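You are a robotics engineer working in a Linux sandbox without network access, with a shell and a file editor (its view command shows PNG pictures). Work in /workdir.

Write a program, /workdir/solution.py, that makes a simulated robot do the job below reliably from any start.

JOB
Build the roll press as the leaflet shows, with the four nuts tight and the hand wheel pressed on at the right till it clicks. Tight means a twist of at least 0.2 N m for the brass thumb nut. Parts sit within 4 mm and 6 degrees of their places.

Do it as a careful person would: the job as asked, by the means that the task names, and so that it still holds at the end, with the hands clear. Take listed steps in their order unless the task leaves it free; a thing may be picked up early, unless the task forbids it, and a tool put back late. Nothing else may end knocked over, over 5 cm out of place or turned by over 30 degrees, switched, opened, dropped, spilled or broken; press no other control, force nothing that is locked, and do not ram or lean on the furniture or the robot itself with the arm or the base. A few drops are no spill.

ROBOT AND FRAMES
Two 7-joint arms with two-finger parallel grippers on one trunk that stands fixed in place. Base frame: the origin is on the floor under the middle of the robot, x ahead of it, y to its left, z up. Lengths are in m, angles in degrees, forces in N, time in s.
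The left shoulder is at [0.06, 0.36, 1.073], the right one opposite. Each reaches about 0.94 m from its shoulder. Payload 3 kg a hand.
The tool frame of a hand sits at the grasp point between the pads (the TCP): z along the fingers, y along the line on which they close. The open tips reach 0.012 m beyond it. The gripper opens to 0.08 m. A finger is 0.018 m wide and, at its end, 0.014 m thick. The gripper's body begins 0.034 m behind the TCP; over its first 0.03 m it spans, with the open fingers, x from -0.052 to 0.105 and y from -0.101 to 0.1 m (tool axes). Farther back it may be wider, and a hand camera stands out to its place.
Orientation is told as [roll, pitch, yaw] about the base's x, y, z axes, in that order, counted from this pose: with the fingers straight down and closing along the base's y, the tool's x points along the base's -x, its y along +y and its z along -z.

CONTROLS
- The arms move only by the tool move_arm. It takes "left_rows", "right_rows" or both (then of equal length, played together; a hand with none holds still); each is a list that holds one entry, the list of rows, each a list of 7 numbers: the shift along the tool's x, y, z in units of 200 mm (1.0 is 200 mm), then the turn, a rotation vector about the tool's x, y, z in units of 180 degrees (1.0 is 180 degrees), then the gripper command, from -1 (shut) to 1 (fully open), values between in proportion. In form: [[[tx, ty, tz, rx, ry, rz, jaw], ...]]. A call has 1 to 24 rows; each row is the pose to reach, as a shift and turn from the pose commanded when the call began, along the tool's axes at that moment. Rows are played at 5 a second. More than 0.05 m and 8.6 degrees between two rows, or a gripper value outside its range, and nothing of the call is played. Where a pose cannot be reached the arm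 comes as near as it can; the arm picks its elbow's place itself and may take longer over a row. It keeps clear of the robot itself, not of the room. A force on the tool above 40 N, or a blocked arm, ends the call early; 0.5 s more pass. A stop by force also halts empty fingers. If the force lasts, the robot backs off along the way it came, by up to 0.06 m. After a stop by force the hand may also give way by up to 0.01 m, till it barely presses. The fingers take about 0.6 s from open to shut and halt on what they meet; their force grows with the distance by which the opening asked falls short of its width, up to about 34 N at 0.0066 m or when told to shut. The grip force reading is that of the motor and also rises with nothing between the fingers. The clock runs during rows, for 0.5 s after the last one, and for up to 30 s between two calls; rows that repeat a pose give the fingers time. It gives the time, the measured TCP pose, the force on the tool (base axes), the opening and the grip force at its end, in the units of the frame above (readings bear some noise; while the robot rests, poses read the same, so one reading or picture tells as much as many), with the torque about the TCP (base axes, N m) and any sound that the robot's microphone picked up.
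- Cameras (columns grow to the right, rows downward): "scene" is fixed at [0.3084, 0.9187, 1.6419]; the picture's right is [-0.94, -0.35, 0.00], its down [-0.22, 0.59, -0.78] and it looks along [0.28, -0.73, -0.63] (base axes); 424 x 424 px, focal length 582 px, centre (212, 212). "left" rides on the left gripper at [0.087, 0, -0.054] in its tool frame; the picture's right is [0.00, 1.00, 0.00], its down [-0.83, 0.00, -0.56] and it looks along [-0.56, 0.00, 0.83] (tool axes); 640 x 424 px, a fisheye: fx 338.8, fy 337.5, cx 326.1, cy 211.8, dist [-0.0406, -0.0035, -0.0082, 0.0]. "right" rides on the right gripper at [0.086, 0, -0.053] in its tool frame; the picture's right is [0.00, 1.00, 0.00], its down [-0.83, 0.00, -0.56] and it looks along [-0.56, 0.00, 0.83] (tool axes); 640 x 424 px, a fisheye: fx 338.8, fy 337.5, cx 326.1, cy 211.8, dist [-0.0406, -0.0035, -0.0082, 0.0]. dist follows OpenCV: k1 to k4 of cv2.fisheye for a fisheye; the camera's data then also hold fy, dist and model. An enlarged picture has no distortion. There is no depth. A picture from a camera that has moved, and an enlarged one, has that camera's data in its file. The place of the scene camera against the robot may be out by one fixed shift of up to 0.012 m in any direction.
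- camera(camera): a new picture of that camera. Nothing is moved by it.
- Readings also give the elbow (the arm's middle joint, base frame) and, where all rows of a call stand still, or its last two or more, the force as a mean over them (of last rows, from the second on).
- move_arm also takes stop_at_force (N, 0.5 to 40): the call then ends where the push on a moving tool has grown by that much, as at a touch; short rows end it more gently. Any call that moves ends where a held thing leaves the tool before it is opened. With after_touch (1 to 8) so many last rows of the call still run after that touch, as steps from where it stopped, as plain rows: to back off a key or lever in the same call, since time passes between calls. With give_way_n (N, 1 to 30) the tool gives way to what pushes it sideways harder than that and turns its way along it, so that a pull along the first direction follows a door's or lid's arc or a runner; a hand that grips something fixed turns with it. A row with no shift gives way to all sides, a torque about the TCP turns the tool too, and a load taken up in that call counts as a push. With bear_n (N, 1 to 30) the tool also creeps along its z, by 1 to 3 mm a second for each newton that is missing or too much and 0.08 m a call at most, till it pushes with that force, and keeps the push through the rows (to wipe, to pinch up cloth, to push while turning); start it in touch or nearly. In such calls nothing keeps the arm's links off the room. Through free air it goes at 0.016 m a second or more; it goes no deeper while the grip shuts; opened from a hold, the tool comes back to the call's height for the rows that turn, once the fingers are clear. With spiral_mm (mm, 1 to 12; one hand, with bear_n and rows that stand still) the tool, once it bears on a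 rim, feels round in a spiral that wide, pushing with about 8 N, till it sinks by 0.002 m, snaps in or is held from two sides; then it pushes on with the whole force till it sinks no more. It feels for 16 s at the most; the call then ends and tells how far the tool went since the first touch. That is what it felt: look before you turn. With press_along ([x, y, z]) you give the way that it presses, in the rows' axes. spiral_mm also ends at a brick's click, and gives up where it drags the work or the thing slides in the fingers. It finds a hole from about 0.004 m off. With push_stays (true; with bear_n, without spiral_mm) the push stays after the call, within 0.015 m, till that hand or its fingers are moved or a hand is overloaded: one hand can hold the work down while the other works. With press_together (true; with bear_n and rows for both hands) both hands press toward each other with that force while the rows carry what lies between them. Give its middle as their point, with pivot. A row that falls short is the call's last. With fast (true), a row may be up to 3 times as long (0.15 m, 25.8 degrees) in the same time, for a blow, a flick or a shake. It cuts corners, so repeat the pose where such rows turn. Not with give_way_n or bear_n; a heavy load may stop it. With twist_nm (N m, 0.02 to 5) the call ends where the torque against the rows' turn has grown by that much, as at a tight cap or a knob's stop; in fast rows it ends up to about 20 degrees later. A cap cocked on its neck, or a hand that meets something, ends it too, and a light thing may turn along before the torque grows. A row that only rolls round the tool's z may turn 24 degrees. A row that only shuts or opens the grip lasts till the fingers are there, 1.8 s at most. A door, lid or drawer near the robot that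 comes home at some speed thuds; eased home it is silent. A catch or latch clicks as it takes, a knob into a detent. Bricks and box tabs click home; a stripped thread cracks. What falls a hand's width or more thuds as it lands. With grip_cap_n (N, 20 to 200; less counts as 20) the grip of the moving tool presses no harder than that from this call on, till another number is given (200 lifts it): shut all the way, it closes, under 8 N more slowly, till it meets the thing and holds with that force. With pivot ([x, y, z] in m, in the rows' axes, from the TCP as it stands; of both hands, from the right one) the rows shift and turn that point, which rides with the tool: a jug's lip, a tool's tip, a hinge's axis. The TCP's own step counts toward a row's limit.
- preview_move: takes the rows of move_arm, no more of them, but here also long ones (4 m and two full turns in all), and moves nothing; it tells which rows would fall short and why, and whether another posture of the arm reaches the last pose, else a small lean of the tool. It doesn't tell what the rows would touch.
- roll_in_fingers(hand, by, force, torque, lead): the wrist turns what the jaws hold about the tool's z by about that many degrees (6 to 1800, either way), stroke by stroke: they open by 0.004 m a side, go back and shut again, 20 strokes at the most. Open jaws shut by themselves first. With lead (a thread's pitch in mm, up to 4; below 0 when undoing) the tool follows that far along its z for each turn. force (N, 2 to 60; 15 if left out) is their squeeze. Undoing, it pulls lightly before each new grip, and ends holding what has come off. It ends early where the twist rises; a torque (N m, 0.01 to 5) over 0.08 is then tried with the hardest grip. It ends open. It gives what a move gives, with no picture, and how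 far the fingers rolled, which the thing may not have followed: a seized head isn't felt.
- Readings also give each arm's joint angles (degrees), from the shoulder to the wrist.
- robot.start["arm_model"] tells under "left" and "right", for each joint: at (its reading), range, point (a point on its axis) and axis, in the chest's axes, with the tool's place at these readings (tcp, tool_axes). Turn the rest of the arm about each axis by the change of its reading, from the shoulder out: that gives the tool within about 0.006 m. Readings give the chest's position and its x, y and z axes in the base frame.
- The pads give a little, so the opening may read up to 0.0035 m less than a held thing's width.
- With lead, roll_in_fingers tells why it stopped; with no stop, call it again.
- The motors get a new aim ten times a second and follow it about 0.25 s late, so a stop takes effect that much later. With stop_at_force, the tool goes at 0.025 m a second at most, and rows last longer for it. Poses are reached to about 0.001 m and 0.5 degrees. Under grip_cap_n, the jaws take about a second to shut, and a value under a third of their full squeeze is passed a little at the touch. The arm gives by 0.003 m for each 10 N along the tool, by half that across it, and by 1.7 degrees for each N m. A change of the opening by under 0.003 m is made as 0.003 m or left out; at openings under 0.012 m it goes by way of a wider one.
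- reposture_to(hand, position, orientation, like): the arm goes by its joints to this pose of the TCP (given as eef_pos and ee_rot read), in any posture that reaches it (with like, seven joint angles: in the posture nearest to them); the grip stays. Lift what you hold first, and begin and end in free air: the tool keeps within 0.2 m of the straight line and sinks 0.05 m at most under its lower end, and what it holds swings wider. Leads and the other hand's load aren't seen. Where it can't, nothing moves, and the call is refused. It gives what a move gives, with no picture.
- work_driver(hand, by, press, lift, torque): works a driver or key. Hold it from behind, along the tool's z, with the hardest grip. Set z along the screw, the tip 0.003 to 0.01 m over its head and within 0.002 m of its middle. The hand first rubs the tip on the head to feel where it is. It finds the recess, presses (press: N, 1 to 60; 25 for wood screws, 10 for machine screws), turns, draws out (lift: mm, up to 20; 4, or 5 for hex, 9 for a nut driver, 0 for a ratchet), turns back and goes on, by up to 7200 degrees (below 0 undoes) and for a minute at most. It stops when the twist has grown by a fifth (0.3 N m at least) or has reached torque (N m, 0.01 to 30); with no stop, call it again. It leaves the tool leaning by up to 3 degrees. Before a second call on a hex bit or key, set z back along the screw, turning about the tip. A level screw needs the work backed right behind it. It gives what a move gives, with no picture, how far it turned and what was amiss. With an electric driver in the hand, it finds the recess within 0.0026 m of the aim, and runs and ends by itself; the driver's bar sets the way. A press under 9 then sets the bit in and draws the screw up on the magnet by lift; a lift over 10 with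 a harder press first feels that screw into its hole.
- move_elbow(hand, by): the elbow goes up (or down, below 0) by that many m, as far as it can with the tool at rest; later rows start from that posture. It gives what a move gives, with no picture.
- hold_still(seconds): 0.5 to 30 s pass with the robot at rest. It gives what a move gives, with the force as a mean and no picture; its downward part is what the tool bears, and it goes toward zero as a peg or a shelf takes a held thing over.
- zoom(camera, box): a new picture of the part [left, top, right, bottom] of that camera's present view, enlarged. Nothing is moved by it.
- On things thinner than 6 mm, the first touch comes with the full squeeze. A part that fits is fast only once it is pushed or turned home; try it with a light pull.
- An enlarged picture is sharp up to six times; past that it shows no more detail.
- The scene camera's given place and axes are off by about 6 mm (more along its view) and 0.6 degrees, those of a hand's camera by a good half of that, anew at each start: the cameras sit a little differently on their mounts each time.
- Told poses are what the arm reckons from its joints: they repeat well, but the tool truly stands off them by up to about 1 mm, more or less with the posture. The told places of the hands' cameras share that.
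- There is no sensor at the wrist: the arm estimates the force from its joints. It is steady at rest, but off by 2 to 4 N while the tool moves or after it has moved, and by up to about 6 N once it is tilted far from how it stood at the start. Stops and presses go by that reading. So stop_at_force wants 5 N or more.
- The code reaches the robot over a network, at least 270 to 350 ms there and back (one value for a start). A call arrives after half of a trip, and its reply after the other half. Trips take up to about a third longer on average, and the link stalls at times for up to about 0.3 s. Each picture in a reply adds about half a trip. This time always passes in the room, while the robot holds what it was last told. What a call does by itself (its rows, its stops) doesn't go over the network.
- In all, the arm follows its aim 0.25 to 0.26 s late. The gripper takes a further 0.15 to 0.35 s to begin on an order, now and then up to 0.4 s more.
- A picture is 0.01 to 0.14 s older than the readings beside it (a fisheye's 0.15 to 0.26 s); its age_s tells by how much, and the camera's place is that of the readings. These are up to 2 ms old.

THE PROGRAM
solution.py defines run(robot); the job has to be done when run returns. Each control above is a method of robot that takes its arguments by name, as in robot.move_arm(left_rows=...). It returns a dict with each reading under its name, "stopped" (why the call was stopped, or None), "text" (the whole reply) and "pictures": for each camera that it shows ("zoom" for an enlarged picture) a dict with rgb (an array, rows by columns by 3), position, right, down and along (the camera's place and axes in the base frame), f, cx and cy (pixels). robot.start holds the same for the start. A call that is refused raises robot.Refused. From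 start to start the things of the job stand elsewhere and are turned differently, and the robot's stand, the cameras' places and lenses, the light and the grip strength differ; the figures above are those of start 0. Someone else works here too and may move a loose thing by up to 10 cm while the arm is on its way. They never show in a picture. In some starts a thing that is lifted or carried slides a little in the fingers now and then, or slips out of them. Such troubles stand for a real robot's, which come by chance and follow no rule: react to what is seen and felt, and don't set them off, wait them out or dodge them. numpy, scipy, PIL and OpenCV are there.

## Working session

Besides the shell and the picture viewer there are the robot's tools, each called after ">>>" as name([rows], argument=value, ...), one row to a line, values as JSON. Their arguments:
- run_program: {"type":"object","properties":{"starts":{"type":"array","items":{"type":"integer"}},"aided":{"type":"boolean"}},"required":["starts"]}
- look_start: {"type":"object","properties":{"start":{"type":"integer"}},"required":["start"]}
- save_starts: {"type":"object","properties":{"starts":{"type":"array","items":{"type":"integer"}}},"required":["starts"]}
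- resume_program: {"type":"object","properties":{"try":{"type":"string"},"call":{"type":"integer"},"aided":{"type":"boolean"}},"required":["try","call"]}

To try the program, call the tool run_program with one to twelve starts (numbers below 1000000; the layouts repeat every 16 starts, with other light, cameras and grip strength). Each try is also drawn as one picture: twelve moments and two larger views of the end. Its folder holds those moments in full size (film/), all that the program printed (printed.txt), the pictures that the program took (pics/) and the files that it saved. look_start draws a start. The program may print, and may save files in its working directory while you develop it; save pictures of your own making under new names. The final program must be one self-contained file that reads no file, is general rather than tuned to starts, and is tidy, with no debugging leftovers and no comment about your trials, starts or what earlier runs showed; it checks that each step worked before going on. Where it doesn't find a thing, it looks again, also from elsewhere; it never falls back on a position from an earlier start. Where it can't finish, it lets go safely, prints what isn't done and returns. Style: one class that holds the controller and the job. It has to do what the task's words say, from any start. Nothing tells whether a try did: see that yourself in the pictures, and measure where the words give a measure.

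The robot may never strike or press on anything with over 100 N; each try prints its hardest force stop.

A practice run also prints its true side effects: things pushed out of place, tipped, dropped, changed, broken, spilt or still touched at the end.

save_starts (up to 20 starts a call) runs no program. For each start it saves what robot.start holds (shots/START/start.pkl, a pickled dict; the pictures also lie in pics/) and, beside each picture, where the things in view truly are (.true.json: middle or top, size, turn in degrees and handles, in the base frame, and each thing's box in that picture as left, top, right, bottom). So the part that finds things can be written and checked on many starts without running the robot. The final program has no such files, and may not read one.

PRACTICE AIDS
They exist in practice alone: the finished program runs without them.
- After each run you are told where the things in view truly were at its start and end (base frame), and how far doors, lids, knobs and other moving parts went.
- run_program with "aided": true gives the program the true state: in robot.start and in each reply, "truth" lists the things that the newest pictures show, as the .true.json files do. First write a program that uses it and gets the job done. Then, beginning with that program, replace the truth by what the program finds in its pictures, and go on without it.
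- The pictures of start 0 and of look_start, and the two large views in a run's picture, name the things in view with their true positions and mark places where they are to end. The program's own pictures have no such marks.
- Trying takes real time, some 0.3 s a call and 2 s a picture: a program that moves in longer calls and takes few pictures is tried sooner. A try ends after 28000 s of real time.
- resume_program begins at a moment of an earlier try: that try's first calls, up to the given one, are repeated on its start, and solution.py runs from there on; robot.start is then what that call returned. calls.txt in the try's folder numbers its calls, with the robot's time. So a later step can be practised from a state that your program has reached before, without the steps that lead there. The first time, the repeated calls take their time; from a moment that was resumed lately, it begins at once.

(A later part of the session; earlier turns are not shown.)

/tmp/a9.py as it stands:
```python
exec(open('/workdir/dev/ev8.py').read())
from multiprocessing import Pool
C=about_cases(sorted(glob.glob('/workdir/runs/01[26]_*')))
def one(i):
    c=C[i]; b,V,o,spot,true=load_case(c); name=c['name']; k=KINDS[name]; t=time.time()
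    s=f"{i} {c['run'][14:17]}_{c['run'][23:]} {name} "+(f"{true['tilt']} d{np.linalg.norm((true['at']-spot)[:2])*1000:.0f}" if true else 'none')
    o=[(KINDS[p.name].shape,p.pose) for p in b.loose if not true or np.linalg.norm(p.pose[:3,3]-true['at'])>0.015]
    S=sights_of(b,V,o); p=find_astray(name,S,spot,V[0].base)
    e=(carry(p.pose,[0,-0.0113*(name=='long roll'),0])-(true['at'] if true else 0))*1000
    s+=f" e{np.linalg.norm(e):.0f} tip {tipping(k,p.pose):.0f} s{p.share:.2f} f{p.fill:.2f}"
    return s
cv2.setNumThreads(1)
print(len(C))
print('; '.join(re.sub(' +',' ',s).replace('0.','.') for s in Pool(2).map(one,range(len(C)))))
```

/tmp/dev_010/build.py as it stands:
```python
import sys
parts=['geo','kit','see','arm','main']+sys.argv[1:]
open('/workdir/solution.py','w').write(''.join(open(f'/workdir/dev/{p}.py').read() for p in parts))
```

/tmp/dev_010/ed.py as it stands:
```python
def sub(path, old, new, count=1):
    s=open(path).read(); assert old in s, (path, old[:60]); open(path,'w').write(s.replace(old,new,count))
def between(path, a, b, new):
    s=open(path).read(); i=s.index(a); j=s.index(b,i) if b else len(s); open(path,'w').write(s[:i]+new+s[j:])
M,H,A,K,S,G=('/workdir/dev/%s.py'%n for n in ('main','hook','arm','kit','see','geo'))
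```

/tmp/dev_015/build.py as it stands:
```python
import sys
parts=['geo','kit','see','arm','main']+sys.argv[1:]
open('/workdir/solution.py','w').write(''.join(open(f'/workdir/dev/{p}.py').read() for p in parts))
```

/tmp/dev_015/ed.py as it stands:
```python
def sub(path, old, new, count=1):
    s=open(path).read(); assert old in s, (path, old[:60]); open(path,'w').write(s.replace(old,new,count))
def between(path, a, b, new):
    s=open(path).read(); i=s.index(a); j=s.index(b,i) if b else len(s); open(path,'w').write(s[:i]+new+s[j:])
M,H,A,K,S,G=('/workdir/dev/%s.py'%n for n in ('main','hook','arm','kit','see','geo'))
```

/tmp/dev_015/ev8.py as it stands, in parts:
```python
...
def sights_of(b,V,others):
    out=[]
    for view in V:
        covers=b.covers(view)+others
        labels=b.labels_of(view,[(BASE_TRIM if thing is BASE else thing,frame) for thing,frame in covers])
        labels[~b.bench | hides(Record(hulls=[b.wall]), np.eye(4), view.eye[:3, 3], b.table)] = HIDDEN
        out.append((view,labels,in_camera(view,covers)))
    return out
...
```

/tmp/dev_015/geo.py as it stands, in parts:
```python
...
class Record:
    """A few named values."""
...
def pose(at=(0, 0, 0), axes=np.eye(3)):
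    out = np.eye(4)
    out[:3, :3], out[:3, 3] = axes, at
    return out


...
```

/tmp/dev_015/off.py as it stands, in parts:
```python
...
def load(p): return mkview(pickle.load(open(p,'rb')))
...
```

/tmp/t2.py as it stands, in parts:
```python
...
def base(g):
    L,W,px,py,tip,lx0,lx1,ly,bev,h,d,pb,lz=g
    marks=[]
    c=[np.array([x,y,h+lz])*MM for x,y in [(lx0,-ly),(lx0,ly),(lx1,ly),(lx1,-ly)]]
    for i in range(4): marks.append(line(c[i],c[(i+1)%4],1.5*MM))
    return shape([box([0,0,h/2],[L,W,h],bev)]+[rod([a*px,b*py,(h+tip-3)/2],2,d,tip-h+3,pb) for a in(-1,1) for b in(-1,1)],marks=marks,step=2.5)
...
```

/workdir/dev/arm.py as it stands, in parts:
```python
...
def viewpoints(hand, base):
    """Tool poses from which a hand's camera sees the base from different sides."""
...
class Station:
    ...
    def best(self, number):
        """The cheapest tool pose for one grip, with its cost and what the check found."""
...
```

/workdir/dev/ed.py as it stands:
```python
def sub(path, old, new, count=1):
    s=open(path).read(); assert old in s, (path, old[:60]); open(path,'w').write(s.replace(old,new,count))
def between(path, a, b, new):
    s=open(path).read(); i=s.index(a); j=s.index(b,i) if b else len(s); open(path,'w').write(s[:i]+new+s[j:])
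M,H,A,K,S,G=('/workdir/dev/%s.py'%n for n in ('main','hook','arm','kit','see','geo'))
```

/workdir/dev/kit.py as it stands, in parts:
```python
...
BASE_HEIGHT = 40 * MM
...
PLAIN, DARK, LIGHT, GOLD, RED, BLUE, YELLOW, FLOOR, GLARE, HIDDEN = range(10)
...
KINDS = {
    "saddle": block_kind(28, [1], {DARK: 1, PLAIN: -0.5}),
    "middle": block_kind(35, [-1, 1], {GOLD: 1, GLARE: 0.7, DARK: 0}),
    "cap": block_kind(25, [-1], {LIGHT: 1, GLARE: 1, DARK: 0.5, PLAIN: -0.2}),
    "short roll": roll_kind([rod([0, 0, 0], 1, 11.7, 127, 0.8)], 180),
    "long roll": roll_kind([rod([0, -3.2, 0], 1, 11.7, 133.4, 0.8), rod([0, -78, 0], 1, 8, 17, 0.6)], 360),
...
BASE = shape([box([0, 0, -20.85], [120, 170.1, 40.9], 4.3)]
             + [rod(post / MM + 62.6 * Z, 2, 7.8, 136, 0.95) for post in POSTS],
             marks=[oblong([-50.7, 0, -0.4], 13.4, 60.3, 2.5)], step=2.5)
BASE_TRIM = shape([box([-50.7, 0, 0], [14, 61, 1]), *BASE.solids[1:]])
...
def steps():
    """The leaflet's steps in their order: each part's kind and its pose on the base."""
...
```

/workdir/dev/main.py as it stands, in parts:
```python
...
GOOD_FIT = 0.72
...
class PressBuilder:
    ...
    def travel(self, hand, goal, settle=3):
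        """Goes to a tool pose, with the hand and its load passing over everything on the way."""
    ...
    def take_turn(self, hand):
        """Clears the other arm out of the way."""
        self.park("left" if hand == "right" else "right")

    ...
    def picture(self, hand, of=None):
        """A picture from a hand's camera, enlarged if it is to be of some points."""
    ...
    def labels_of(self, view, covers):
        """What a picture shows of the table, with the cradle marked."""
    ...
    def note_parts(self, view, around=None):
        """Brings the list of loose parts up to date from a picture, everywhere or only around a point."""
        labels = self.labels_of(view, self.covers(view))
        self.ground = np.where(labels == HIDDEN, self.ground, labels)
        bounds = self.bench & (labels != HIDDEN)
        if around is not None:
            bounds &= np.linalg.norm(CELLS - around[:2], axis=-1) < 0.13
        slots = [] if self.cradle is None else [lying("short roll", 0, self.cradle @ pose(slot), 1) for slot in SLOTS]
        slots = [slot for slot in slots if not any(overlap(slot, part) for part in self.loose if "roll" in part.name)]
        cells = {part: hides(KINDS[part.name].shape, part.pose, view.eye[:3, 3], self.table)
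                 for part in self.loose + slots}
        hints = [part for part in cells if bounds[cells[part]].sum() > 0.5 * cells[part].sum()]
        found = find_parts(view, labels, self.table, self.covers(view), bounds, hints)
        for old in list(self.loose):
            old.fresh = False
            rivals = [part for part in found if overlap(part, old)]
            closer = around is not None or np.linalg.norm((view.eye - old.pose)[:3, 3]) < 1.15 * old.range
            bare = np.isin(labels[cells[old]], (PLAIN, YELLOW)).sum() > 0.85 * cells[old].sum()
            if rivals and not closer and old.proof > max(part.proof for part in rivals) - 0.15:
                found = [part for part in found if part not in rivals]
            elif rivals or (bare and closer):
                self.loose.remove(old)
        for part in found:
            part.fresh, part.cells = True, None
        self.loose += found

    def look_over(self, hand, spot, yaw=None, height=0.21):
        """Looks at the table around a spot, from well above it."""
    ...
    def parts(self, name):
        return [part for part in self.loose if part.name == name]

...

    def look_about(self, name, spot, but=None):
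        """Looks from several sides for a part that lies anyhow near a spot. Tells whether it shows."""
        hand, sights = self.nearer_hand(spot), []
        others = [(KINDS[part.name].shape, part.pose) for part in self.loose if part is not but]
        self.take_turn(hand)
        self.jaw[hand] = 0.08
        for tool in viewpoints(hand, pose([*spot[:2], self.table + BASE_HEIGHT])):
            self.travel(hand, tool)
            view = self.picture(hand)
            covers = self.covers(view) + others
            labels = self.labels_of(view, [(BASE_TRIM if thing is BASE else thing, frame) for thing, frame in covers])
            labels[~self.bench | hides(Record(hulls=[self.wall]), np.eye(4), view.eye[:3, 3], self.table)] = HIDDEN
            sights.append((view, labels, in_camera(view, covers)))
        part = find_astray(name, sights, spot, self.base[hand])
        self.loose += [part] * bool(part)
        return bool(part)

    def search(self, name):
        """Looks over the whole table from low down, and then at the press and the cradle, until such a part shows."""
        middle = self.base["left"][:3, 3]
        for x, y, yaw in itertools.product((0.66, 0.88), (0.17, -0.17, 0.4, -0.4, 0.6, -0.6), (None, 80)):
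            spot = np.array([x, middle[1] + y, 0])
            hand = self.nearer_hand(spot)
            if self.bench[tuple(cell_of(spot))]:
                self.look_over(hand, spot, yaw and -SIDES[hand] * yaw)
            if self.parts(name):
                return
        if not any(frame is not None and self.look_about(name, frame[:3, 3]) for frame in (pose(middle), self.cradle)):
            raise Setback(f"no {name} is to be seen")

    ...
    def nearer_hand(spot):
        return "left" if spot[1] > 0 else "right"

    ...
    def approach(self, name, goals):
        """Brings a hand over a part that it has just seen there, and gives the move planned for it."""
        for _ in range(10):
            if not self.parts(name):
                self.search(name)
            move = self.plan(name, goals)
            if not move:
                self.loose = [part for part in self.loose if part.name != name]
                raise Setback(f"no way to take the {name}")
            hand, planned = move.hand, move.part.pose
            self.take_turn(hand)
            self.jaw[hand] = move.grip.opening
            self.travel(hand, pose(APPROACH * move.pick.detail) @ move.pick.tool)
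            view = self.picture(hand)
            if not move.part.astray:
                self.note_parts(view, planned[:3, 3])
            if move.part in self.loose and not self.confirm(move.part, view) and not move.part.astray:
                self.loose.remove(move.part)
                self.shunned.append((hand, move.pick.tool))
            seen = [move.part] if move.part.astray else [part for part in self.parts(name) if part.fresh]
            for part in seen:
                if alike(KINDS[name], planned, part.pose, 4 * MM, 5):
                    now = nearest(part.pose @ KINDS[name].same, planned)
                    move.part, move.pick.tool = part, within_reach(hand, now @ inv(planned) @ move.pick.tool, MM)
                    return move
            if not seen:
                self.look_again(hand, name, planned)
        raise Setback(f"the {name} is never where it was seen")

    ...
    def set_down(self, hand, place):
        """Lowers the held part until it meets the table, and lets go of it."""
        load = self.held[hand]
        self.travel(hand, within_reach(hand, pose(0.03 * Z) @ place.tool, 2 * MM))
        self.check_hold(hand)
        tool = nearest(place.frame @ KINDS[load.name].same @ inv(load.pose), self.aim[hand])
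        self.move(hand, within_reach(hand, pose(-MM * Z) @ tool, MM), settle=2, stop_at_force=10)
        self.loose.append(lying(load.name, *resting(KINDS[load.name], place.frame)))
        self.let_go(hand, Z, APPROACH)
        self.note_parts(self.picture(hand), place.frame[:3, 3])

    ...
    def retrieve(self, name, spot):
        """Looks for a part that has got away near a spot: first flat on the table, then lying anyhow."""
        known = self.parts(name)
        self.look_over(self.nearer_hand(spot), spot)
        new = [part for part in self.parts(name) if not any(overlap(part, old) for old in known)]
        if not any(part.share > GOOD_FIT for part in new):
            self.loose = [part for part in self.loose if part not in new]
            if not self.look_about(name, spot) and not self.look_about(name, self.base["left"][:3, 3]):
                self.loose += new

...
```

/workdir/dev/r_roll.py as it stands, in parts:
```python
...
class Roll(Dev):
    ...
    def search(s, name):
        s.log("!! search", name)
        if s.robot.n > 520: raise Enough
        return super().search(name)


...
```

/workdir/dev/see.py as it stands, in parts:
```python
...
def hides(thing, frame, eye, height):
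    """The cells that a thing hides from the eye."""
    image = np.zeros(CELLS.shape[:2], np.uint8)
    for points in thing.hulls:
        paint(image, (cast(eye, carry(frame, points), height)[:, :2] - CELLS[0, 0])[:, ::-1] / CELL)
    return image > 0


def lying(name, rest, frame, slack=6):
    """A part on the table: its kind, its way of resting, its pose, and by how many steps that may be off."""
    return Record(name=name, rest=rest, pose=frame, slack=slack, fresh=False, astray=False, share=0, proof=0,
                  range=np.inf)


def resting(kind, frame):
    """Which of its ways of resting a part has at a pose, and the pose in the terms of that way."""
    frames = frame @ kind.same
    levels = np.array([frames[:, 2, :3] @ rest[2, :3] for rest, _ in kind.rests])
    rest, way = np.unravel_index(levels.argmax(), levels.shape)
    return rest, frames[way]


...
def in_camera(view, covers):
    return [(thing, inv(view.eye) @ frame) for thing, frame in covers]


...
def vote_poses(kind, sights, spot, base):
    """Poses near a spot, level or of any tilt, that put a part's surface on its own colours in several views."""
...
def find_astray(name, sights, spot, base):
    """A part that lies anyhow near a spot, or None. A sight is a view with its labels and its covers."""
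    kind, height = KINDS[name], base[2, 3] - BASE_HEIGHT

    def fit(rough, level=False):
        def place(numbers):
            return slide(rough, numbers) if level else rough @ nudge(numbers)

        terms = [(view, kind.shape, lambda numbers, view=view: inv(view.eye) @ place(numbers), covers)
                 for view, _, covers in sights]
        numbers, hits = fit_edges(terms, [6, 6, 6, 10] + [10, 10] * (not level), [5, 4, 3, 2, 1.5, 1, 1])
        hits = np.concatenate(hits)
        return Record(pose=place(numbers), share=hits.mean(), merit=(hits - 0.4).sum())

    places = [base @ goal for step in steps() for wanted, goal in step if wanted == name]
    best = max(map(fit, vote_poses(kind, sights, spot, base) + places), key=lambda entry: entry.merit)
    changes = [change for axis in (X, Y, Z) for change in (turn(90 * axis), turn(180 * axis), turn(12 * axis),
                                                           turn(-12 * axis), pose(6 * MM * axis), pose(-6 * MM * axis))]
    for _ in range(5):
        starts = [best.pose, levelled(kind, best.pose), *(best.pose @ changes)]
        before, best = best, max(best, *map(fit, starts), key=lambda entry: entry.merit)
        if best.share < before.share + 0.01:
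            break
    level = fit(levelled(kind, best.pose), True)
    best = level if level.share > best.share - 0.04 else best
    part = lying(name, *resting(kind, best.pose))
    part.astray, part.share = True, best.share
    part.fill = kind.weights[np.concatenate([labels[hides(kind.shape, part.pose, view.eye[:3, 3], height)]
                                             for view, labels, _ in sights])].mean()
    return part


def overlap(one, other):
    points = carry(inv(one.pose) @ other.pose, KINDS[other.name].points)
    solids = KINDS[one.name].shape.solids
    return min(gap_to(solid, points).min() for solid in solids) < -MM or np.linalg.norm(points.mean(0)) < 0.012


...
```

```bash
cd /workdir; python3 - <<'E'
exec(open('/workdir/dev/ed.py').read())
between(M,"    def look_about(self, name, spot, but=None):","    def search(self, name):",'''    def sights_of(self, spot, others):
        """Pictures of a spot from several sides, each with the colours that it shows and the things that hide some."""
        hand = self.nearer_hand(spot)
        self.take_turn(hand)
        self.jaw[hand] = 0.08
        for tool in viewpoints(hand, pose([*spot[:2], self.table + BASE_HEIGHT])):
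            self.travel(hand, tool)
            view = self.picture(hand)
            covers = self.covers(view) + [(KINDS[part.name].shape, part.pose) for part in others]
            labels = self.labels_of(view, [(BASE_TRIM if thing is BASE else thing, frame) for thing, frame in covers])
            labels[~self.bench | hides(Record(hulls=[self.wall]), np.eye(4), view.eye[:3, 3], self.table)] = HIDDEN
            yield view, labels, in_camera(view, covers)

    def look_about(self, name, spot, but=None):
        """Looks from several sides for a part that lies anyhow near a spot, and once more if something like it
        shows only off to one side. Tells whether it is found."""
        others = [part for part in self.loose if part is not but]
        for _ in range(2):
            part = find_astray(name, list(self.sights_of(spot, others)), spot, self.base[self.nearer_hand(spot)])
            aside, spot = np.linalg.norm(part.pose[:2, 3] - spot[:2]), part.pose[:3, 3]
            if not (0.37 < part.share < 0.6 and part.fill > 0.15 and aside > 0.08):
                break
        known = any(np.linalg.norm(other.pose[:3, 3] - spot) < 0.015 for other in others)
        found = not known and part.share > (0.5 if "roll" in name and part.fill > 0.15 else 0.6)
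        self.loose += [part] * bool(found)
        return found

    def located(self, name):
        """Tells whether it is known where such a part lies. A roll off its cradle mirrors the table, so that one
        picture may mistake its place, or take it for the other roll or a third cap: it needs a look from all sides."""
        if "roll" in name and not any(part.astray or self.cradled(part) for part in self.parts(name)):
            vague = [part for part in self.loose if "roll" in part.name and not part.astray and not self.cradled(part)]
            vague += sorted(self.parts("cap"), key=lambda part: -part.proof)[2:]
            self.loose = [part for part in self.loose if part not in vague]
            return any(self.look_about(name, part.pose[:3, 3]) for part in vague)
        return bool(self.parts(name))

    def cradled(self, roll):
        return roll.pose[2, 3] > self.table + 0.02

''')
sub(M,"""            if self.parts(name):
                return
        if not any(frame""","""            if self.located(name):
                return
        if not any(frame""")
sub(M,"""            if not self.parts(name):
                self.search(name)
            move = self.plan""","""            if not self.located(name):
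                self.search(name)
            move = self.plan""")
sub(M,"""        self.look_over(self.nearer_hand(spot), spot)
        new = [part for part in self.parts(name) if not any(overlap(part, old) for old in known)]
        if not any(part.share > GOOD_FIT for part in new):""","""        self.look_over(self.nearer_hand(spot), spot)
        self.located(name)
        new = [part for part in self.parts(name) if not any(overlap(part, old) for old in known)]
        if not any(part.astray or part.share > GOOD_FIT for part in new):""")
sub(M,"""            if rivals and not closer and old.proof > max(part.proof for part in rivals) - 0.15:""",
"""            if rivals and (old.astray or not closer and old.proof > max(part.proof for part in rivals) - 0.15):""")
sub(M,"""        self.loose.append(lying(load.name, *resting(KINDS[load.name], place.frame)))
""","""        self.loose.append(lying(load.name, *resting(KINDS[load.name], place.frame)))
        self.loose[-1].astray = "roll" in load.name
""")
sub(S,'''    """A part that lies anyhow near a spot, or None. A sight is a view with its labels and its covers."""''',
'''    """The likeliest pose of a part that lies anyhow near a spot. A sight is a view with its labels and covers."""''')
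E
sleep 60; cat /tmp/bash_jobs.1000/e54a6f3bf542/stdout
```

```text
88
0 012_10 saddle 0 d1 e2 tip 0 s.82 f.27; 1 012_10 middle 90 d79 e1 tip 90 s.78 f.80; 2 012_10 cap 0 d39 e1 tip 0 s.74 f.47; 3 012_10 cap 0 d108 e1 tip 0 s.73 f.41; 4 012_10 cap 0 d109 e1 tip 0 s.73 f.41; 5 012_10 cap 0 d382 e124 tip 3 s.82 f.00; 6 012_10 cap 0 d109 e1 tip 0 s.73 f.42; 7 012_10 cap 0 d383 e122 tip 3 s.81 f.00; 8 012_10 cap 0 d109 e1 tip 0 s.74 f.42; 9 012_10 cap 0 d383 e128 tip 90 s.60 f.00; 10 012_10 cap 0 d109 e1 tip 0 s.72 f.42; 11 012_10 cap 0 d383 e125 tip 3 s.80 f.00; 12 012_12 middle 0 d4 e1 tip 3 s.80 f.52; 13 012_12 spring 0 d2 e1 tip 0 s.84 f.23; 14 012_12 spring 90 d21 e1 tip 90 s.75 f.30; 15 012_12 nut 0 d1 e1 tip 0 s.91 f.59; 16 012_12 nut 0 d2 e1 tip 0 s.87 f.59; 17 012_13 saddle 90 d38 e1 tip 90 s.79 f.82; 18 012_13 short roll 90 d205 e31 tip 42 s.49 f.45; 19 012_13 short roll 90 d180 e26 tip 42 s.41 f.43; 20 012_13 short roll 90 d181 e24 tip 44 s.45 f.45; 21 012_13 short roll 90 d222 e201 tip 0 s.48 f-.01; 22 012_13 short roll 90 d180 e25 tip 42 s.47 f.33; 23 012_13 short roll 90 d223 e5 tip 0 s.65 f.23; 24 012_13 short roll 90 d180 e33 tip 29 s.38 f.34; 25 012_13 short roll 90 d222 e189 tip 82 s.52 f-.03; 26 012_13 short roll 90 d181 e32 tip 43 s.43 f.37; 27 012_13 short roll 90 d222 e4 tip 0 s.64 f.22; 28 012_14 saddle 0 d7 e2 tip 0 s.84 f.23; 29 012_14 short roll 90 d123 e1 tip 0 s.59 f.60; 30 012_14 short roll 90 d189 e2 tip 0 s.65 f.44; 31 012_14 cap 0 d5 e1 tip 0 s.75 f.19; 32 012_14 cap 0 d78 e1 tip 7 s.83 f.08; 33 012_14 cap 0 d77 e1 tip 7 s.83 f.08; 34 012_14 cap 0 d380 e60 tip 49 s.73 f.00; 35 012_14 cap 0 d77 e1 tip 7 s.83 f.08; 36 012_14 cap 0 d381 e60 tip 19 s.63 f.00; 37 012_14 cap 0 d77 e1 tip 7 s.81 f.08; 38 012_14 cap 0 d381 e63 tip 18 s.56 f.00; 39 012_14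 cap 0 d77 e1 tip 6 s.82 f.08; 40 012_14 cap 0 d381 e77 tip 158 s.55 f.00; 41 012_14 cap 0 d77 e1 tip 7 s.82 f.08; 42 012_14 cap 0 d381 e69 tip 14 s.61 f.00; 43 012_15 saddle 0 d2 e2 tip 0 s.86 f.20; 44 012_15 saddle 0 d0 e1 tip 0 s.75 f.15; 45 012_15 long roll 90 d656 e1063 tip 4 s.30 f-.05; 46 012_15 long roll 90 d677 e1054 tip 0 s.30 f-.02; 47 012_15 long roll 90 d676 e1061 tip 0 s.29 f-.04; 48 012_15 long roll 90 d892 e1056 tip 0 s.51 f.00; 49 012_15 long roll 90 d676 e1055 tip 0 s.33 f-.02; 50 012_15 long roll 90 d892 e1077 tip 0 s.48 f.00; 51 012_15 long roll 90 d676 e1056 tip 0 s.29 f-.03; 52 012_15 long roll 90 d892 e1078 tip 0 s.47 f.00; 53 012_15 long roll 90 d677 e1064 tip 0 s.26 f-.05; 54 012_15 long roll 90 d891 e1058 tip 0 s.51 f.00; 55 012_7 saddle 90 d75 e1 tip 90 s.81 f.40; 56 012_7 saddle 0 d1 e2 tip 0 s.88 f.29; 57 012_7 saddle 0 d0 e2 tip 0 s.88 f.28; 58 012_7 middle 90 d136 e2 tip 90 s.74 f.61; 59 012_7 long roll 90 d125 e2 tip 0 s.55 f.49; 60 012_7 long roll 90 d192 e2 tip 0 s.56 f.34; 61 012_7 cap 90 d136 e2 tip 90 s.76 f.51; 62 012_7 cap 90 d154 e1 tip 90 s.75 f.43; 63 012_7 cap 90 d154 e2 tip 90 s.76 f.43; 64 012_7 cap 90 d379 e176 tip 0 s.62 f.00; 65 012_7 cap 90 d155 e2 tip 90 s.75 f.43; 66 012_7 cap 90 d379 e171 tip 0 s.94 f.00; 67 012_7 cap 90 d155 e2 tip 90 s.76 f.43; 68 012_7 cap 90 d379 e175 tip 5 s.79 f.00; 69 012_7 cap 90 d155 e1 tip 90 s.76 f.43; 70 012_7 cap 90 d380 e170 tip 15 s.78 f.00; 71 016_48 cap 90 d21 e3 tip 90 s.79 f.80; 72 016_48 nut 90 d216 e2 tip 93 s.74 f.61; 73 016_49 spring 90 d77 e2 tip 90 s.76 f.86; 74 016_49 spring 0 d49 e0 tip 0 s.93 f.92; 75 016_49 nut 4 d70 e1 tip 0 s.82 f.11; 76 016_52 wheel none e993 tip 53 s.84 f.81; 77 016_52 wheel none e990 tip 49 s.87 f.87; 78 016_54 middle 90 d18 e1 tip 90 s.80 f.90; 79 016_54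 wheel none e1017 tip 53 s.85 f.64; 80 016_54 wheel none e1017 tip 53 s.84 f.64; 81 016_54 wheel none e1017 tip 53 s.86 f.64; 82 016_58 wheel none e1026 tip 50 s.82 f.82; 83 016_61 spring 90 d146 e1 tip 90 s.74 f.77; 84 016_61 spring 90 d23 e1 tip 90 s.77 f.92; 85 016_61 nut 90 d5 e2 tip 90 s.82 f.85; 86 016_61 wheel none e993 tip 53 s.92 f.78; 87 016_61 wheel none e1027 tip 132 s.77 f.10
```

```bash
cd /workdir; export OMP_NUM_THREADS=1; sed -i 's/return Record(pose=place(numbers), share=hits.mean(), merit=(hits - 0.4).sum())/return Record(pose=place(numbers), share=hits.mean(), merit=(hits - 0.4).sum(), n=len(hits))/; s/part.astray, part.share = True, best.share$/part.astray, part.share, part.n = True, best.share, best.n/' dev/see.py
sed -e 's/f{p.fill:.2f}"/f{p.fill:.2f} n{p.n}"/; s/range(len(C))/[5,9,34,36,64,66,70,21,25,48,13,14,15,32,72,75,83,87,23,44,31,43]/' /tmp/a9.py > /tmp/a10.py; time python3 /tmp/a10.py
```

```text
88
5 012_10 cap 0 d382 e124 tip 3 s.82 f.00 n301; 9 012_10 cap 0 d383 e128 tip 90 s.60 f.00 n317; 34 012_14 cap 0 d380 e60 tip 49 s.73 f.00 n227; 36 012_14 cap 0 d381 e60 tip 19 s.63 f.00 n101; 64 012_7 cap 90 d379 e176 tip 0 s.62 f.00 n249; 66 012_7 cap 90 d379 e171 tip 0 s.94 f.00 n90; 70 012_7 cap 90 d380 e170 tip 15 s.78 f.00 n139; 21 012_13 short roll 90 d222 e201 tip 0 s.48 f-.01 n320; 25 012_13 short roll 90 d222 e189 tip 82 s.52 f-.03 n370; 48 012_15 long roll 90 d892 e1056 tip 0 s.51 f.00 n524; 13 012_12 spring 0 d2 e1 tip 0 s.84 f.23 n546; 14 012_12 spring 90 d21 e1 tip 90 s.75 f.30 n476; 15 012_12 nut 0 d1 e1 tip 0 s.91 f.59 n644; 32 012_14 cap 0 d78 e1 tip 7 s.83 f.08 n407; 72 016_48 nut 90 d216 e2 tip 93 s.74 f.61 n570; 75 016_49 nut 4 d70 e1 tip 0 s.82 f.11 n675; 83 016_61 spring 90 d146 e1 tip 90 s.74 f.77 n497; 87 016_61 wheel none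 e1027 tip 132 s.77 f.10 n560; 23 012_13 short roll 90 d223 e5 tip 0 s.65 f.23 n1615; 44 012_15 saddle 0 d0 e1 tip 0 s.75 f.15 n1696; 31 012_14 cap 0 d5 e1 tip 0 s.75 f.19 n697; 43 012_15 saddle 0 d2 e2 tip 0 s.86 f.20 n1381
real	2m44.630s
user	4m47.798s
sys	0m4.070s
```

```bash
cd /workdir; export OMP_NUM_THREADS=1; python3 - <<'E'
exec(open('/workdir/dev/ed.py').read())
sub(S,"share=hits.mean(), merit=(hits - 0.4).sum(), n=len(hits))","share=hits.sum() / max(len(hits), 350), merit=(hits - 0.4).sum())")
sub(S,"part.astray, part.share, part.n = True, best.share, best.n","part.astray, part.share = True, best.share")
sub(S,"""    places = [base @ goal for step in steps() for wanted, goal in step if wanted == name]
""","""    places = [base @ goal for step in steps() for wanted, goal in step
              if wanted == name and np.linalg.norm(base[:2, 3] - spot[:2]) < 0.2]
""")
sub(S,"""    best = max(map(fit, vote_poses(kind, sights, spot, base) + places), key=lambda entry: entry.merit)
""","""    best = max(map(fit, [pose(spot), *places, *vote_poses(kind, sights, spot, base)]), key=lambda entry: entry.merit)
""")
E
sed -e 's/range(len(C))/[5,9,34,36,64,66,70,21,25,48,32,75]/' /tmp/a9.py > /tmp/a10.py; time python3 /tmp/a10.py; sed -n '/^def find_astray/,/^def overlap/p' dev/see.py
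```

```text
88
5 012_10 cap 0 d382 e390 tip 45 s.18 f-.95; 9 012_10 cap 0 d383 e389 tip 44 s.19 f-.96; 34 012_14 cap 0 d380 e376 tip 0 s.12 f-.88; 36 012_14 cap 0 d381 e384 tip 90 s.18 f-.99; 64 012_7 cap 90 d379 e245 tip 38 s.34 f.01; 66 012_7 cap 90 d379 e229 tip 60 s.36 f.01; 70 012_7 cap 90 d380 e217 tip 139 s.49 f.00; 21 012_13 short roll 90 d222 e4 tip 0 s.63 f.22; 25 012_13 short roll 90 d222 e35 tip 28 s.34 f.31; 48 012_15 long roll 90 d892 e1327 tip 0 s.30 f.02; 32 012_14 cap 0 d78 e1 tip 7 s.83 f.08; 75 016_49 nut 4 d70 e1 tip 0 s.82 f.11
def find_astray(name, sights, spot, base):
    """The likeliest pose of a part that lies anyhow near a spot. A sight is a view with its labels and covers."""
    kind, height = KINDS[name], base[2, 3] - BASE_HEIGHT

    def fit(rough, level=False):
        def place(numbers):
            return slide(rough, numbers) if level else rough @ nudge(numbers)

        terms = [(view, kind.shape, lambda numbers, view=view: inv(view.eye) @ place(numbers), covers)
                 for view, _, covers in sights]
        numbers, hits = fit_edges(terms, [6, 6, 6, 10] + [10, 10] * (not level), [5, 4, 3, 2, 1.5, 1, 1])
        hits = np.concatenate(hits)
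        return Record(pose=place(numbers), share=hits.sum() / max(len(hits), 350), merit=(hits - 0.4).sum())

    places = [base @ goal for step in steps() for wanted, goal in step
              if wanted == name and np.linalg.norm(base[:2, 3] - spot[:2]) < 0.2]
    best = max(map(fit, [pose(spot), *places, *vote_poses(kind, sights, spot, base)]), key=lambda entry: entry.merit)
    changes = [change for axis in (X, Y, Z) for change in (turn(90 * axis), turn(180 * axis), turn(12 * axis),
                                                           turn(-12 * axis), pose(6 * MM * axis), pose(-6 * MM * axis))]
    for _ in range(5):
        starts = [best.pose, levelled(kind, best.pose), *(best.pose @ changes)]
        before, best = best, max(best, *map(fit, starts), key=lambda entry: entry.merit)
        if best.share < before.share + 0.01:
            break
    level = fit(levelled(kind, best.pose), True)
    best = level if level.share > best.share - 0.04 else best
    part = lying(name, *resting(kind, best.pose))
    part.astray, part.share = True, best.share
    part.fill = kind.weights[np.concatenate([labels[hides(kind.shape, part.pose, view.eye[:3, 3], height)]
                                             for view, labels, _ in sights])].mean()
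    return part


def overlap(one, other):
real	2m4.555s
user	3m35.970s
sys	0m2.577s
```

```bash
cd /workdir; sed -i 's/n > 520/n > 420/g' dev/r_roll.py; python3 dev/build.py; python3 dev/lint.py | grep -v "unused local"; python3 dev/build.py hook r_roll
```

```text
unused globals ['PressBuilder']
Record unused methods []
Station unused methods []
Setback unused methods []
PressBuilder unused methods ['build']
 unknown self. set()
long lines []
```

>>> run_program(starts=[65,69,70,71,72,75,79,55], aided=true)

```text
start 65: the program ran to its end; ended at 546 s after 179 calls; force stops 0; side effects: none; picture: runs/018_start65/film.png
truly, at the start (base frame, m): black saddle block middle [0.657, 0.058, 0.754], turned 167.0 degrees; black saddle block middle [0.65, 0.5, 0.754], turned 49.0 degrees; bronze middle block middle [0.748, 0.279, 0.757], turned 119.0 degrees; bronze middle block middle [0.627, 0.379, 0.757], turned -148.0 degrees; silver cap block middle [0.731, 0.405, 0.752], turned 87.0 degrees; silver cap block middle [0.902, 0.164, 0.752], turned 69.0 degrees; short steel roll middle [0.769, -0.199, 0.763], turned 170.0 degrees; long drive roll middle [0.702, -0.199, 0.763], turned 170.0 degrees; red die spring middle [0.648, -0.02, 0.752], turned -121.0 degrees; red die spring middle [0.746, -0.419, 0.752], turned 42.0 degrees; red die spring middle [0.787, -0.323, 0.752], turned 75.0 degrees; red die spring middle [0.751, -0.083, 0.752], turned -92.0 degrees; brass thumb nut middle [0.843, -0.073, 0.748], turned -93.0 degrees; brass thumb nut middle [0.596, -0.04, 0.748], turned -110.0 degrees; brass thumb nut middle [0.591, -0.139, 0.748], turned -148.0 degrees; brass thumb nut middle [0.588, -0.339, 0.748], turned -72.0 degrees
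truly, at the end (base frame, m): black saddle block middle [0.78, 0.048, 0.794], turned 90.0 degrees; black saddle block middle [0.78, 0.152, 0.794], turned 90.0 degrees; bronze middle block middle [0.748, 0.279, 0.757], turned 119.0 degrees; bronze middle block middle [0.627, 0.379, 0.757], turned -148.0 degrees; silver cap block middle [0.731, 0.405, 0.752], turned 87.0 degrees; silver cap block middle [0.902, 0.164, 0.752], turned 69.0 degrees; short steel roll middle [0.776, -0.167, 0.763], turned 167.0 degrees; long drive roll middle [0.703, -0.199, 0.763], turned 169.0 degrees; red die spring middle [0.648, -0.02, 0.752], turned -121.0 degrees; red die spring middle [0.746, -0.419, 0.752], turned 42.0 degrees; red die spring middle [0.787, -0.323, 0.752], turned 75.0 degrees; red die spring middle [0.751, -0.083, 0.752], turned -92.0 degrees; brass thumb nut middle [0.843, -0.073, 0.748], turned -93.0 degrees; brass thumb nut middle [0.596, -0.04, 0.748], turned -110.0 degrees; brass thumb nut middle [0.591, -0.139, 0.748], turned -148.0 degrees; brass thumb nut middle [0.588, -0.339, 0.748], turned -72.0 degrees
Not done: short roll, middle, long roll, cap, spring, nut, wheel (stopped in row 1 (right hand): the force on the tool changed by as much as was asked; the commanded pose now lies on the row's line, as far along as the tool got).

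start 69: the program ran to its end; ended at 595 s after 215 calls; force stops 0; side effects: none; picture: runs/018_start69/film.png
truly, at the start (base frame, m): black saddle block middle [0.758, 0.489, 0.754], turned -126.0 degrees; black saddle block middle [0.832, 0.24, 0.754], turned -25.0 degrees; bronze middle block middle [0.763, 0.299, 0.757], turned -174.0 degrees; bronze middle block middle [0.857, 0.394, 0.757], turned -111.0 degrees; silver cap block middle [0.611, -0.004, 0.752], turned -114.0 degrees; silver cap block middle [0.64, 0.314, 0.752], turned -135.0 degrees; short steel roll middle [0.811, -0.21, 0.763], turned -162.0 degrees; long drive roll middle [0.752, -0.242, 0.763], turned -162.0 degrees; red die spring middle [0.748, -0.367, 0.752], turned 119.0 degrees; red die spring middle [0.796, -0.482, 0.752], turned -146.0 degrees; red die spring middle [0.691, 0.086, 0.752], turned -4.0 degrees; red die spring middle [0.628, -0.151, 0.752], turned 57.0 degrees; brass thumb nut middle [0.596, -0.063, 0.748], turned 43.0 degrees; brass thumb nut middle [0.657, -0.334, 0.748], turned -29.0 degrees; brass thumb nut middle [0.681, -0.394, 0.748], turned -79.0 degrees; brass thumb nut middle [0.579, -0.336, 0.748], turned -25.0 degrees
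truly, at the end (base frame, m): black saddle block middle [0.781, 0.052, 0.794], turned -90.0 degrees; black saddle block middle [0.78, -0.051, 0.794], turned -90.0 degrees; bronze middle block middle [0.781, 0.052, 0.825], turned -90.0 degrees; bronze middle block middle [0.781, -0.051, 0.825], turned -90.0 degrees; silver cap block middle [0.611, -0.004, 0.752], turned -114.0 degrees; silver cap block middle [0.64, 0.314, 0.752], turned -135.0 degrees; short steel roll middle [0.78, 0.0, 0.807], turned 180.0 degrees; long drive roll middle [0.781, -0.011, 0.842], turned 0.0 degrees; red die spring middle [0.748, -0.368, 0.752], turned 119.0 degrees; red die spring middle [0.796, -0.482, 0.752], turned -146.0 degrees; red die spring middle [0.691, 0.086, 0.752], turned -4.0 degrees; red die spring middle [0.628, -0.151, 0.752], turned 57.0 degrees; brass thumb nut middle [0.596, -0.063, 0.748], turned 43.0 degrees; brass thumb nut middle [0.657, -0.334, 0.748], turned -29.0 degrees; brass thumb nut middle [0.681, -0.394, 0.748], turned -79.0 degrees; brass thumb nut middle [0.579, -0.336, 0.748], turned -25.0 degrees

start 70: the program ran to its end; ended at 550 s after 194 calls; force stops 0; side effects: none; picture: runs/018_start70/film.png
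truly, at the start (base frame, m): black saddle block middle [0.818, 0.195, 0.754], turned -43.0 degrees; black saddle block middle [0.891, 0.154, 0.754], turned 13.0 degrees; bronze middle block middle [0.745, 0.504, 0.757], turned -123.0 degrees; bronze middle block middle [0.839, 0.292, 0.757], turned 142.0 degrees; silver cap block middle [0.607, 0.375, 0.752], turned 147.0 degrees; silver cap block middle [0.754, 0.311, 0.752], turned -144.0 degrees; short steel roll middle [0.857, -0.299, 0.763], turned -174.0 degrees; long drive roll middle [0.793, -0.318, 0.763], turned -174.0 degrees; red die spring middle [0.718, -0.431, 0.752], turned -57.0 degrees; red die spring middle [0.678, -0.094, 0.752], turned -40.0 degrees; red die spring middle [0.814, -0.119, 0.752], turned -87.0 degrees; red die spring middle [0.584, -0.034, 0.752], turned 67.0 degrees; brass thumb nut middle [0.629, -0.156, 0.748], turned 130.0 degrees; brass thumb nut middle [0.657, -0.329, 0.748], turned 127.0 degrees; brass thumb nut middle [0.707, -0.221, 0.748], turned 98.0 degrees; brass thumb nut middle [0.604, -0.4, 0.748], turned 45.0 degrees
truly, at the end (base frame, m): black saddle block middle [0.78, 0.052, 0.794], turned -90.0 degrees; black saddle block middle [0.779, -0.052, 0.794], turned -90.0 degrees; bronze middle block middle [0.78, 0.052, 0.825], turned -90.0 degrees; bronze middle block middle [0.779, -0.052, 0.825], turned 90.0 degrees; silver cap block middle [0.607, 0.375, 0.752], turned 147.0 degrees; silver cap block middle [0.754, 0.311, 0.752], turned -144.0 degrees; short steel roll middle [0.78, 0.0, 0.807], turned 180.0 degrees; long drive roll middle [0.779, -0.011, 0.842], turned 180.0 degrees; red die spring middle [0.718, -0.431, 0.752], turned -57.0 degrees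; red die spring middle [0.678, -0.094, 0.752], turned -40.0 degrees; red die spring middle [0.814, -0.119, 0.752], turned -87.0 degrees; red die spring middle [0.584, -0.034, 0.752], turned 67.0 degrees; brass thumb nut middle [0.629, -0.156, 0.748], turned 130.0 degrees; brass thumb nut middle [0.657, -0.329, 0.748], turned 127.0 degrees; brass thumb nut middle [0.707, -0.221, 0.748], turned 98.0 degrees; brass thumb nut middle [0.604, -0.4, 0.748], turned 45.0 degrees

start 71: the program ran to its end; ended at 518 s after 208 calls; force stops 0; side effects: none; picture: runs/018_start71/film.png
truly, at the start (base frame, m): black saddle block middle [0.718, 0.451, 0.754], turned 159.0 degrees; black saddle block middle [0.699, 0.658, 0.754], turned 40.0 degrees; bronze middle block middle [0.634, 0.482, 0.757], turned -98.0 degrees; bronze middle block middle [0.848, 0.426, 0.757], turned -55.0 degrees; silver cap block middle [0.627, 0.668, 0.752], turned -11.0 degrees; silver cap block middle [0.669, 0.262, 0.752], turned 27.0 degrees; short steel roll middle [0.842, -0.077, 0.763], turned -144.0 degrees; long drive roll middle [0.796, -0.125, 0.763], turned -144.0 degrees; red die spring middle [0.735, 0.03, 0.752], turned 108.0 degrees; red die spring middle [0.693, 0.067, 0.752], turned -47.0 degrees; red die spring middle [0.65, 0.112, 0.752], turned 70.0 degrees; red die spring middle [0.706, -0.242, 0.752], turned 145.0 degrees; brass thumb nut middle [0.685, -0.014, 0.748], turned 44.0 degrees; brass thumb nut middle [0.604, -0.023, 0.748], turned 136.0 degrees; brass thumb nut middle [0.593, -0.115, 0.748], turned -101.0 degrees; brass thumb nut middle [0.597, -0.277, 0.748], turned -144.0 degrees
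truly, at the end (base frame, m): black saddle block middle [0.78, 0.148, 0.794], turned 90.0 degrees; black saddle block middle [0.78, 0.252, 0.794], turned 90.0 degrees; bronze middle block middle [0.78, 0.252, 0.825], turned -90.0 degrees; bronze middle block middle [0.781, 0.148, 0.825], turned -90.0 degrees; silver cap block middle [0.669, 0.262, 0.752], turned 27.0 degrees; short steel roll middle [0.78, 0.199, 0.807], turned 180.0 degrees; long drive roll middle [0.781, 0.188, 0.842], turned 0.0 degrees; red die spring middle [0.735, 0.03, 0.752], turned 108.0 degrees; red die spring middle [0.642, -0.059, 0.748], turned -66.0 degrees; red die spring middle [0.65, 0.113, 0.752], turned 71.0 degrees; red die spring middle [0.706, -0.242, 0.752], turned 145.0 degrees; brass thumb nut middle [0.685, -0.014, 0.748], turned 44.0 degrees; brass thumb nut middle [0.604, -0.023, 0.748], turned 136.0 degrees; brass thumb nut middle [0.593, -0.115, 0.748], turned -101.0 degrees; brass thumb nut middle [0.597, -0.277, 0.748], turned -144.0 degrees; black hand wheel middle [0.635, 0.405, 0.756], turned -136.0 degrees

start 72: the program ran to its end; ended at 539 s after 194 calls; force stops 0; side effects: none; picture: runs/018_start72/film.png
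truly, at the start (base frame, m): black saddle block middle [0.692, 0.287, 0.754], turned -84.0 degrees; black saddle block middle [0.63, 0.369, 0.754], turned -76.0 degrees; bronze middle block middle [0.861, 0.445, 0.757], turned -142.0 degrees; bronze middle block middle [0.733, -0.018, 0.757], turned -89.0 degrees; silver cap block middle [0.831, 0.284, 0.752], turned -78.0 degrees; silver cap block middle [0.634, 0.164, 0.752], turned 161.0 degrees; short steel roll middle [0.796, -0.209, 0.763], turned 177.0 degrees; long drive roll middle [0.729, -0.217, 0.763], turned 177.0 degrees; red die spring middle [0.86, -0.041, 0.752], turned -157.0 degrees; red die spring middle [0.772, -0.086, 0.752], turned -141.0 degrees; red die spring middle [0.694, -0.07, 0.752], turned -140.0 degrees; red die spring middle [0.661, -0.136, 0.752], turned 128.0 degrees; brass thumb nut middle [0.639, -0.034, 0.748], turned -33.0 degrees; brass thumb nut middle [0.615, -0.144, 0.748], turned -107.0 degrees; brass thumb nut middle [0.585, -0.24, 0.748], turned -40.0 degrees; brass thumb nut middle [0.657, -0.243, 0.748], turned -151.0 degrees
truly, at the end (base frame, m): black saddle block middle [0.78, 0.152, 0.794], turned -90.0 degrees; black saddle block middle [0.781, 0.048, 0.794], turned 90.0 degrees; bronze middle block middle [0.78, 0.152, 0.825], turned -90.0 degrees; bronze middle block middle [0.78, 0.048, 0.825], turned -90.0 degrees; silver cap block middle [0.831, 0.284, 0.752], turned -78.0 degrees; silver cap block middle [0.634, 0.164, 0.752], turned 161.0 degrees; short steel roll middle [0.781, 0.101, 0.807], turned -180.0 degrees; long drive roll middle [0.78, 0.09, 0.842], turned 0.0 degrees; red die spring middle [0.86, -0.041, 0.752], turned -157.0 degrees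; red die spring middle [0.657, -0.113, 0.752], turned 153.0 degrees; red die spring middle [0.655, -0.049, 0.752], turned 17.0 degrees; red die spring middle [0.661, -0.136, 0.752], turned 128.0 degrees; brass thumb nut middle [0.635, -0.032, 0.748], turned -31.0 degrees; brass thumb nut middle [0.615, -0.144, 0.748], turned -107.0 degrees; brass thumb nut middle [0.585, -0.24, 0.748], turned -40.0 degrees; brass thumb nut middle [0.657, -0.243, 0.748], turned -151.0 degrees

start 75: the program ran to its end; ended at 595 s after 236 calls; force stops 0; side effects: none; picture: runs/018_start75/film.png
truly, at the start (base frame, m): black saddle block middle [0.856, 0.054, 0.754], turned -118.0 degrees; black saddle block middle [0.749, 0.108, 0.754], turned -146.0 degrees; bronze middle block middle [0.883, 0.217, 0.757], turned -65.0 degrees; bronze middle block middle [0.618, 0.368, 0.757], turned -129.0 degrees; silver cap block middle [0.763, 0.244, 0.752], turned 149.0 degrees; silver cap block middle [0.753, 0.374, 0.752], turned 58.0 degrees; short steel roll middle [0.81, -0.366, 0.763], turned -175.0 degrees; long drive roll middle [0.745, -0.383, 0.763], turned -175.0 degrees; red die spring middle [0.625, -0.082, 0.752], turned 47.0 degrees; red die spring middle [0.606, -0.259, 0.752], turned 55.0 degrees; red die spring middle [0.867, -0.177, 0.752], turned 109.0 degrees; red die spring middle [0.88, -0.283, 0.752], turned -12.0 degrees; brass thumb nut middle [0.704, -0.241, 0.748], turned 86.0 degrees; brass thumb nut middle [0.621, -0.319, 0.748], turned -40.0 degrees; brass thumb nut middle [0.604, -0.37, 0.748], turned 21.0 degrees; brass thumb nut middle [0.689, -0.543, 0.748], turned -70.0 degrees
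truly, at the end (base frame, m): black saddle block middle [0.779, -0.151, 0.794], turned -90.0 degrees; black saddle block middle [0.78, -0.048, 0.794], turned -90.0 degrees; bronze middle block middle [0.78, -0.152, 0.825], turned -90.0 degrees; bronze middle block middle [0.779, -0.048, 0.825], turned 90.0 degrees; silver cap block middle [0.763, 0.244, 0.752], turned 149.0 degrees; silver cap block middle [0.753, 0.374, 0.752], turned 58.0 degrees; short steel roll middle [0.78, -0.1, 0.808], turned 0.0 degrees; long drive roll middle [0.78, -0.111, 0.842], turned -180.0 degrees; red die spring middle [0.625, -0.082, 0.752], turned 47.0 degrees; red die spring middle [0.606, -0.259, 0.752], turned 55.0 degrees; red die spring middle [0.867, -0.177, 0.752], turned 109.0 degrees; red die spring middle [0.88, -0.283, 0.752], turned -12.0 degrees; brass thumb nut middle [0.704, -0.241, 0.748], turned 86.0 degrees; brass thumb nut middle [0.621, -0.319, 0.748], turned -40.0 degrees; brass thumb nut middle [0.604, -0.37, 0.748], turned 21.0 degrees; brass thumb nut middle [0.689, -0.543, 0.748], turned -70.0 degrees

start 79: the program ran to its end; ended at 511 s after 189 calls; force stops 0; side effects: none; picture: runs/018_start79/film.png
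truly, at the start (base frame, m): black saddle block middle [0.812, 0.29, 0.754], turned -72.0 degrees; black saddle block middle [0.62, 0.484, 0.754], turned -175.0 degrees; bronze middle block middle [0.792, 0.369, 0.757], turned -26.0 degrees; bronze middle block middle [0.69, 0.376, 0.757], turned 64.0 degrees; silver cap block middle [0.584, 0.348, 0.752], turned -149.0 degrees; silver cap block middle [0.858, 0.172, 0.752], turned 126.0 degrees; short steel roll middle [0.91, -0.275, 0.763], turned 176.0 degrees; long drive roll middle [0.843, -0.282, 0.763], turned 176.0 degrees; red die spring middle [0.853, -0.12, 0.752], turned -109.0 degrees; red die spring middle [0.625, -0.109, 0.752], turned -53.0 degrees; red die spring middle [0.735, 0.121, 0.752], turned 15.0 degrees; red die spring middle [0.596, -0.29, 0.752], turned -26.0 degrees; brass thumb nut middle [0.653, -0.219, 0.748], turned 43.0 degrees; brass thumb nut middle [0.765, -0.291, 0.748], turned -159.0 degrees; brass thumb nut middle [0.656, -0.273, 0.748], turned 12.0 degrees; brass thumb nut middle [0.707, -0.257, 0.748], turned 51.0 degrees
truly, at the end (base frame, m): black saddle block middle [0.781, 0.052, 0.794], turned -90.0 degrees; black saddle block middle [0.78, -0.051, 0.794], turned 90.0 degrees; bronze middle block middle [0.78, -0.052, 0.825], turned -90.0 degrees; bronze middle block middle [0.781, 0.052, 0.825], turned 90.0 degrees; silver cap block middle [0.584, 0.348, 0.752], turned -149.0 degrees; silver cap block middle [0.858, 0.172, 0.752], turned 126.0 degrees; short steel roll middle [0.78, 0.0, 0.807], turned 180.0 degrees; long drive roll middle [0.78, -0.012, 0.842], turned 0.0 degrees; red die spring middle [0.853, -0.12, 0.752], turned -109.0 degrees; red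 die spring middle [0.625, -0.109, 0.752], turned -53.0 degrees; red die spring middle [0.735, 0.121, 0.752], turned 15.0 degrees; red die spring middle [0.596, -0.29, 0.752], turned -26.0 degrees; brass thumb nut middle [0.653, -0.219, 0.748], turned 43.0 degrees; brass thumb nut middle [0.765, -0.291, 0.748], turned -159.0 degrees; brass thumb nut middle [0.656, -0.273, 0.748], turned 12.0 degrees; brass thumb nut middle [0.707, -0.257, 0.748], turned 51.0 degrees

start 55: the program ran to its end; ended at 1356 s after 403 calls; force stops 0; side effects: none; picture: runs/018_start55/film.png
truly, at the start (base frame, m): black saddle block middle [0.718, 0.451, 0.754], turned 159.0 degrees; black saddle block middle [0.699, 0.658, 0.754], turned 40.0 degrees; bronze middle block middle [0.634, 0.482, 0.757], turned -98.0 degrees; bronze middle block middle [0.848, 0.426, 0.757], turned -55.0 degrees; silver cap block middle [0.627, 0.668, 0.752], turned -11.0 degrees; silver cap block middle [0.669, 0.262, 0.752], turned 27.0 degrees; short steel roll middle [0.842, -0.077, 0.763], turned -144.0 degrees; long drive roll middle [0.796, -0.125, 0.763], turned -144.0 degrees; red die spring middle [0.735, 0.03, 0.752], turned 108.0 degrees; red die spring middle [0.693, 0.067, 0.752], turned -47.0 degrees; red die spring middle [0.65, 0.112, 0.752], turned 70.0 degrees; red die spring middle [0.706, -0.242, 0.752], turned 145.0 degrees; brass thumb nut middle [0.685, -0.014, 0.748], turned 44.0 degrees; brass thumb nut middle [0.604, -0.023, 0.748], turned 136.0 degrees; brass thumb nut middle [0.593, -0.115, 0.748], turned -101.0 degrees; brass thumb nut middle [0.597, -0.277, 0.748], turned -144.0 degrees
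truly, at the end (base frame, m): black saddle block middle [0.78, 0.148, 0.794], turned 90.0 degrees; black saddle block middle [0.78, 0.252, 0.794], turned 90.0 degrees; bronze middle block middle [0.634, 0.482, 0.757], turned -98.0 degrees; bronze middle block middle [0.848, 0.426, 0.757], turned -55.0 degrees; silver cap block middle [0.627, 0.668, 0.752], turned -11.0 degrees; silver cap block middle [0.669, 0.262, 0.752], turned 27.0 degrees; short steel roll middle [0.671, -0.097, 0.757], turned -18.0 degrees; long drive roll middle [0.639, -0.083, 0.757], turned 160.0 degrees; red die spring middle [0.735, 0.03, 0.752], turned 108.0 degrees; red die spring middle [0.693, 0.067, 0.752], turned -47.0 degrees; red die spring middle [0.65, 0.112, 0.752], turned 70.0 degrees; red die spring middle [0.706, -0.242, 0.752], turned 145.0 degrees; brass thumb nut middle [0.702, -0.02, 0.753], turned 64.0 degrees; brass thumb nut middle [0.604, -0.023, 0.748], turned 136.0 degrees; brass thumb nut middle [0.593, -0.115, 0.748], turned -101.0 degrees; brass thumb nut middle [0.597, -0.277, 0.748], turned -144.0 degrees
Not done: short roll, middle, long roll, cap, spring, nut, wheel (stopped in row 1 (left hand): the force on the tool changed by as much as was asked; the commanded pose now lies on the row's line, as far along as the tool got).
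```

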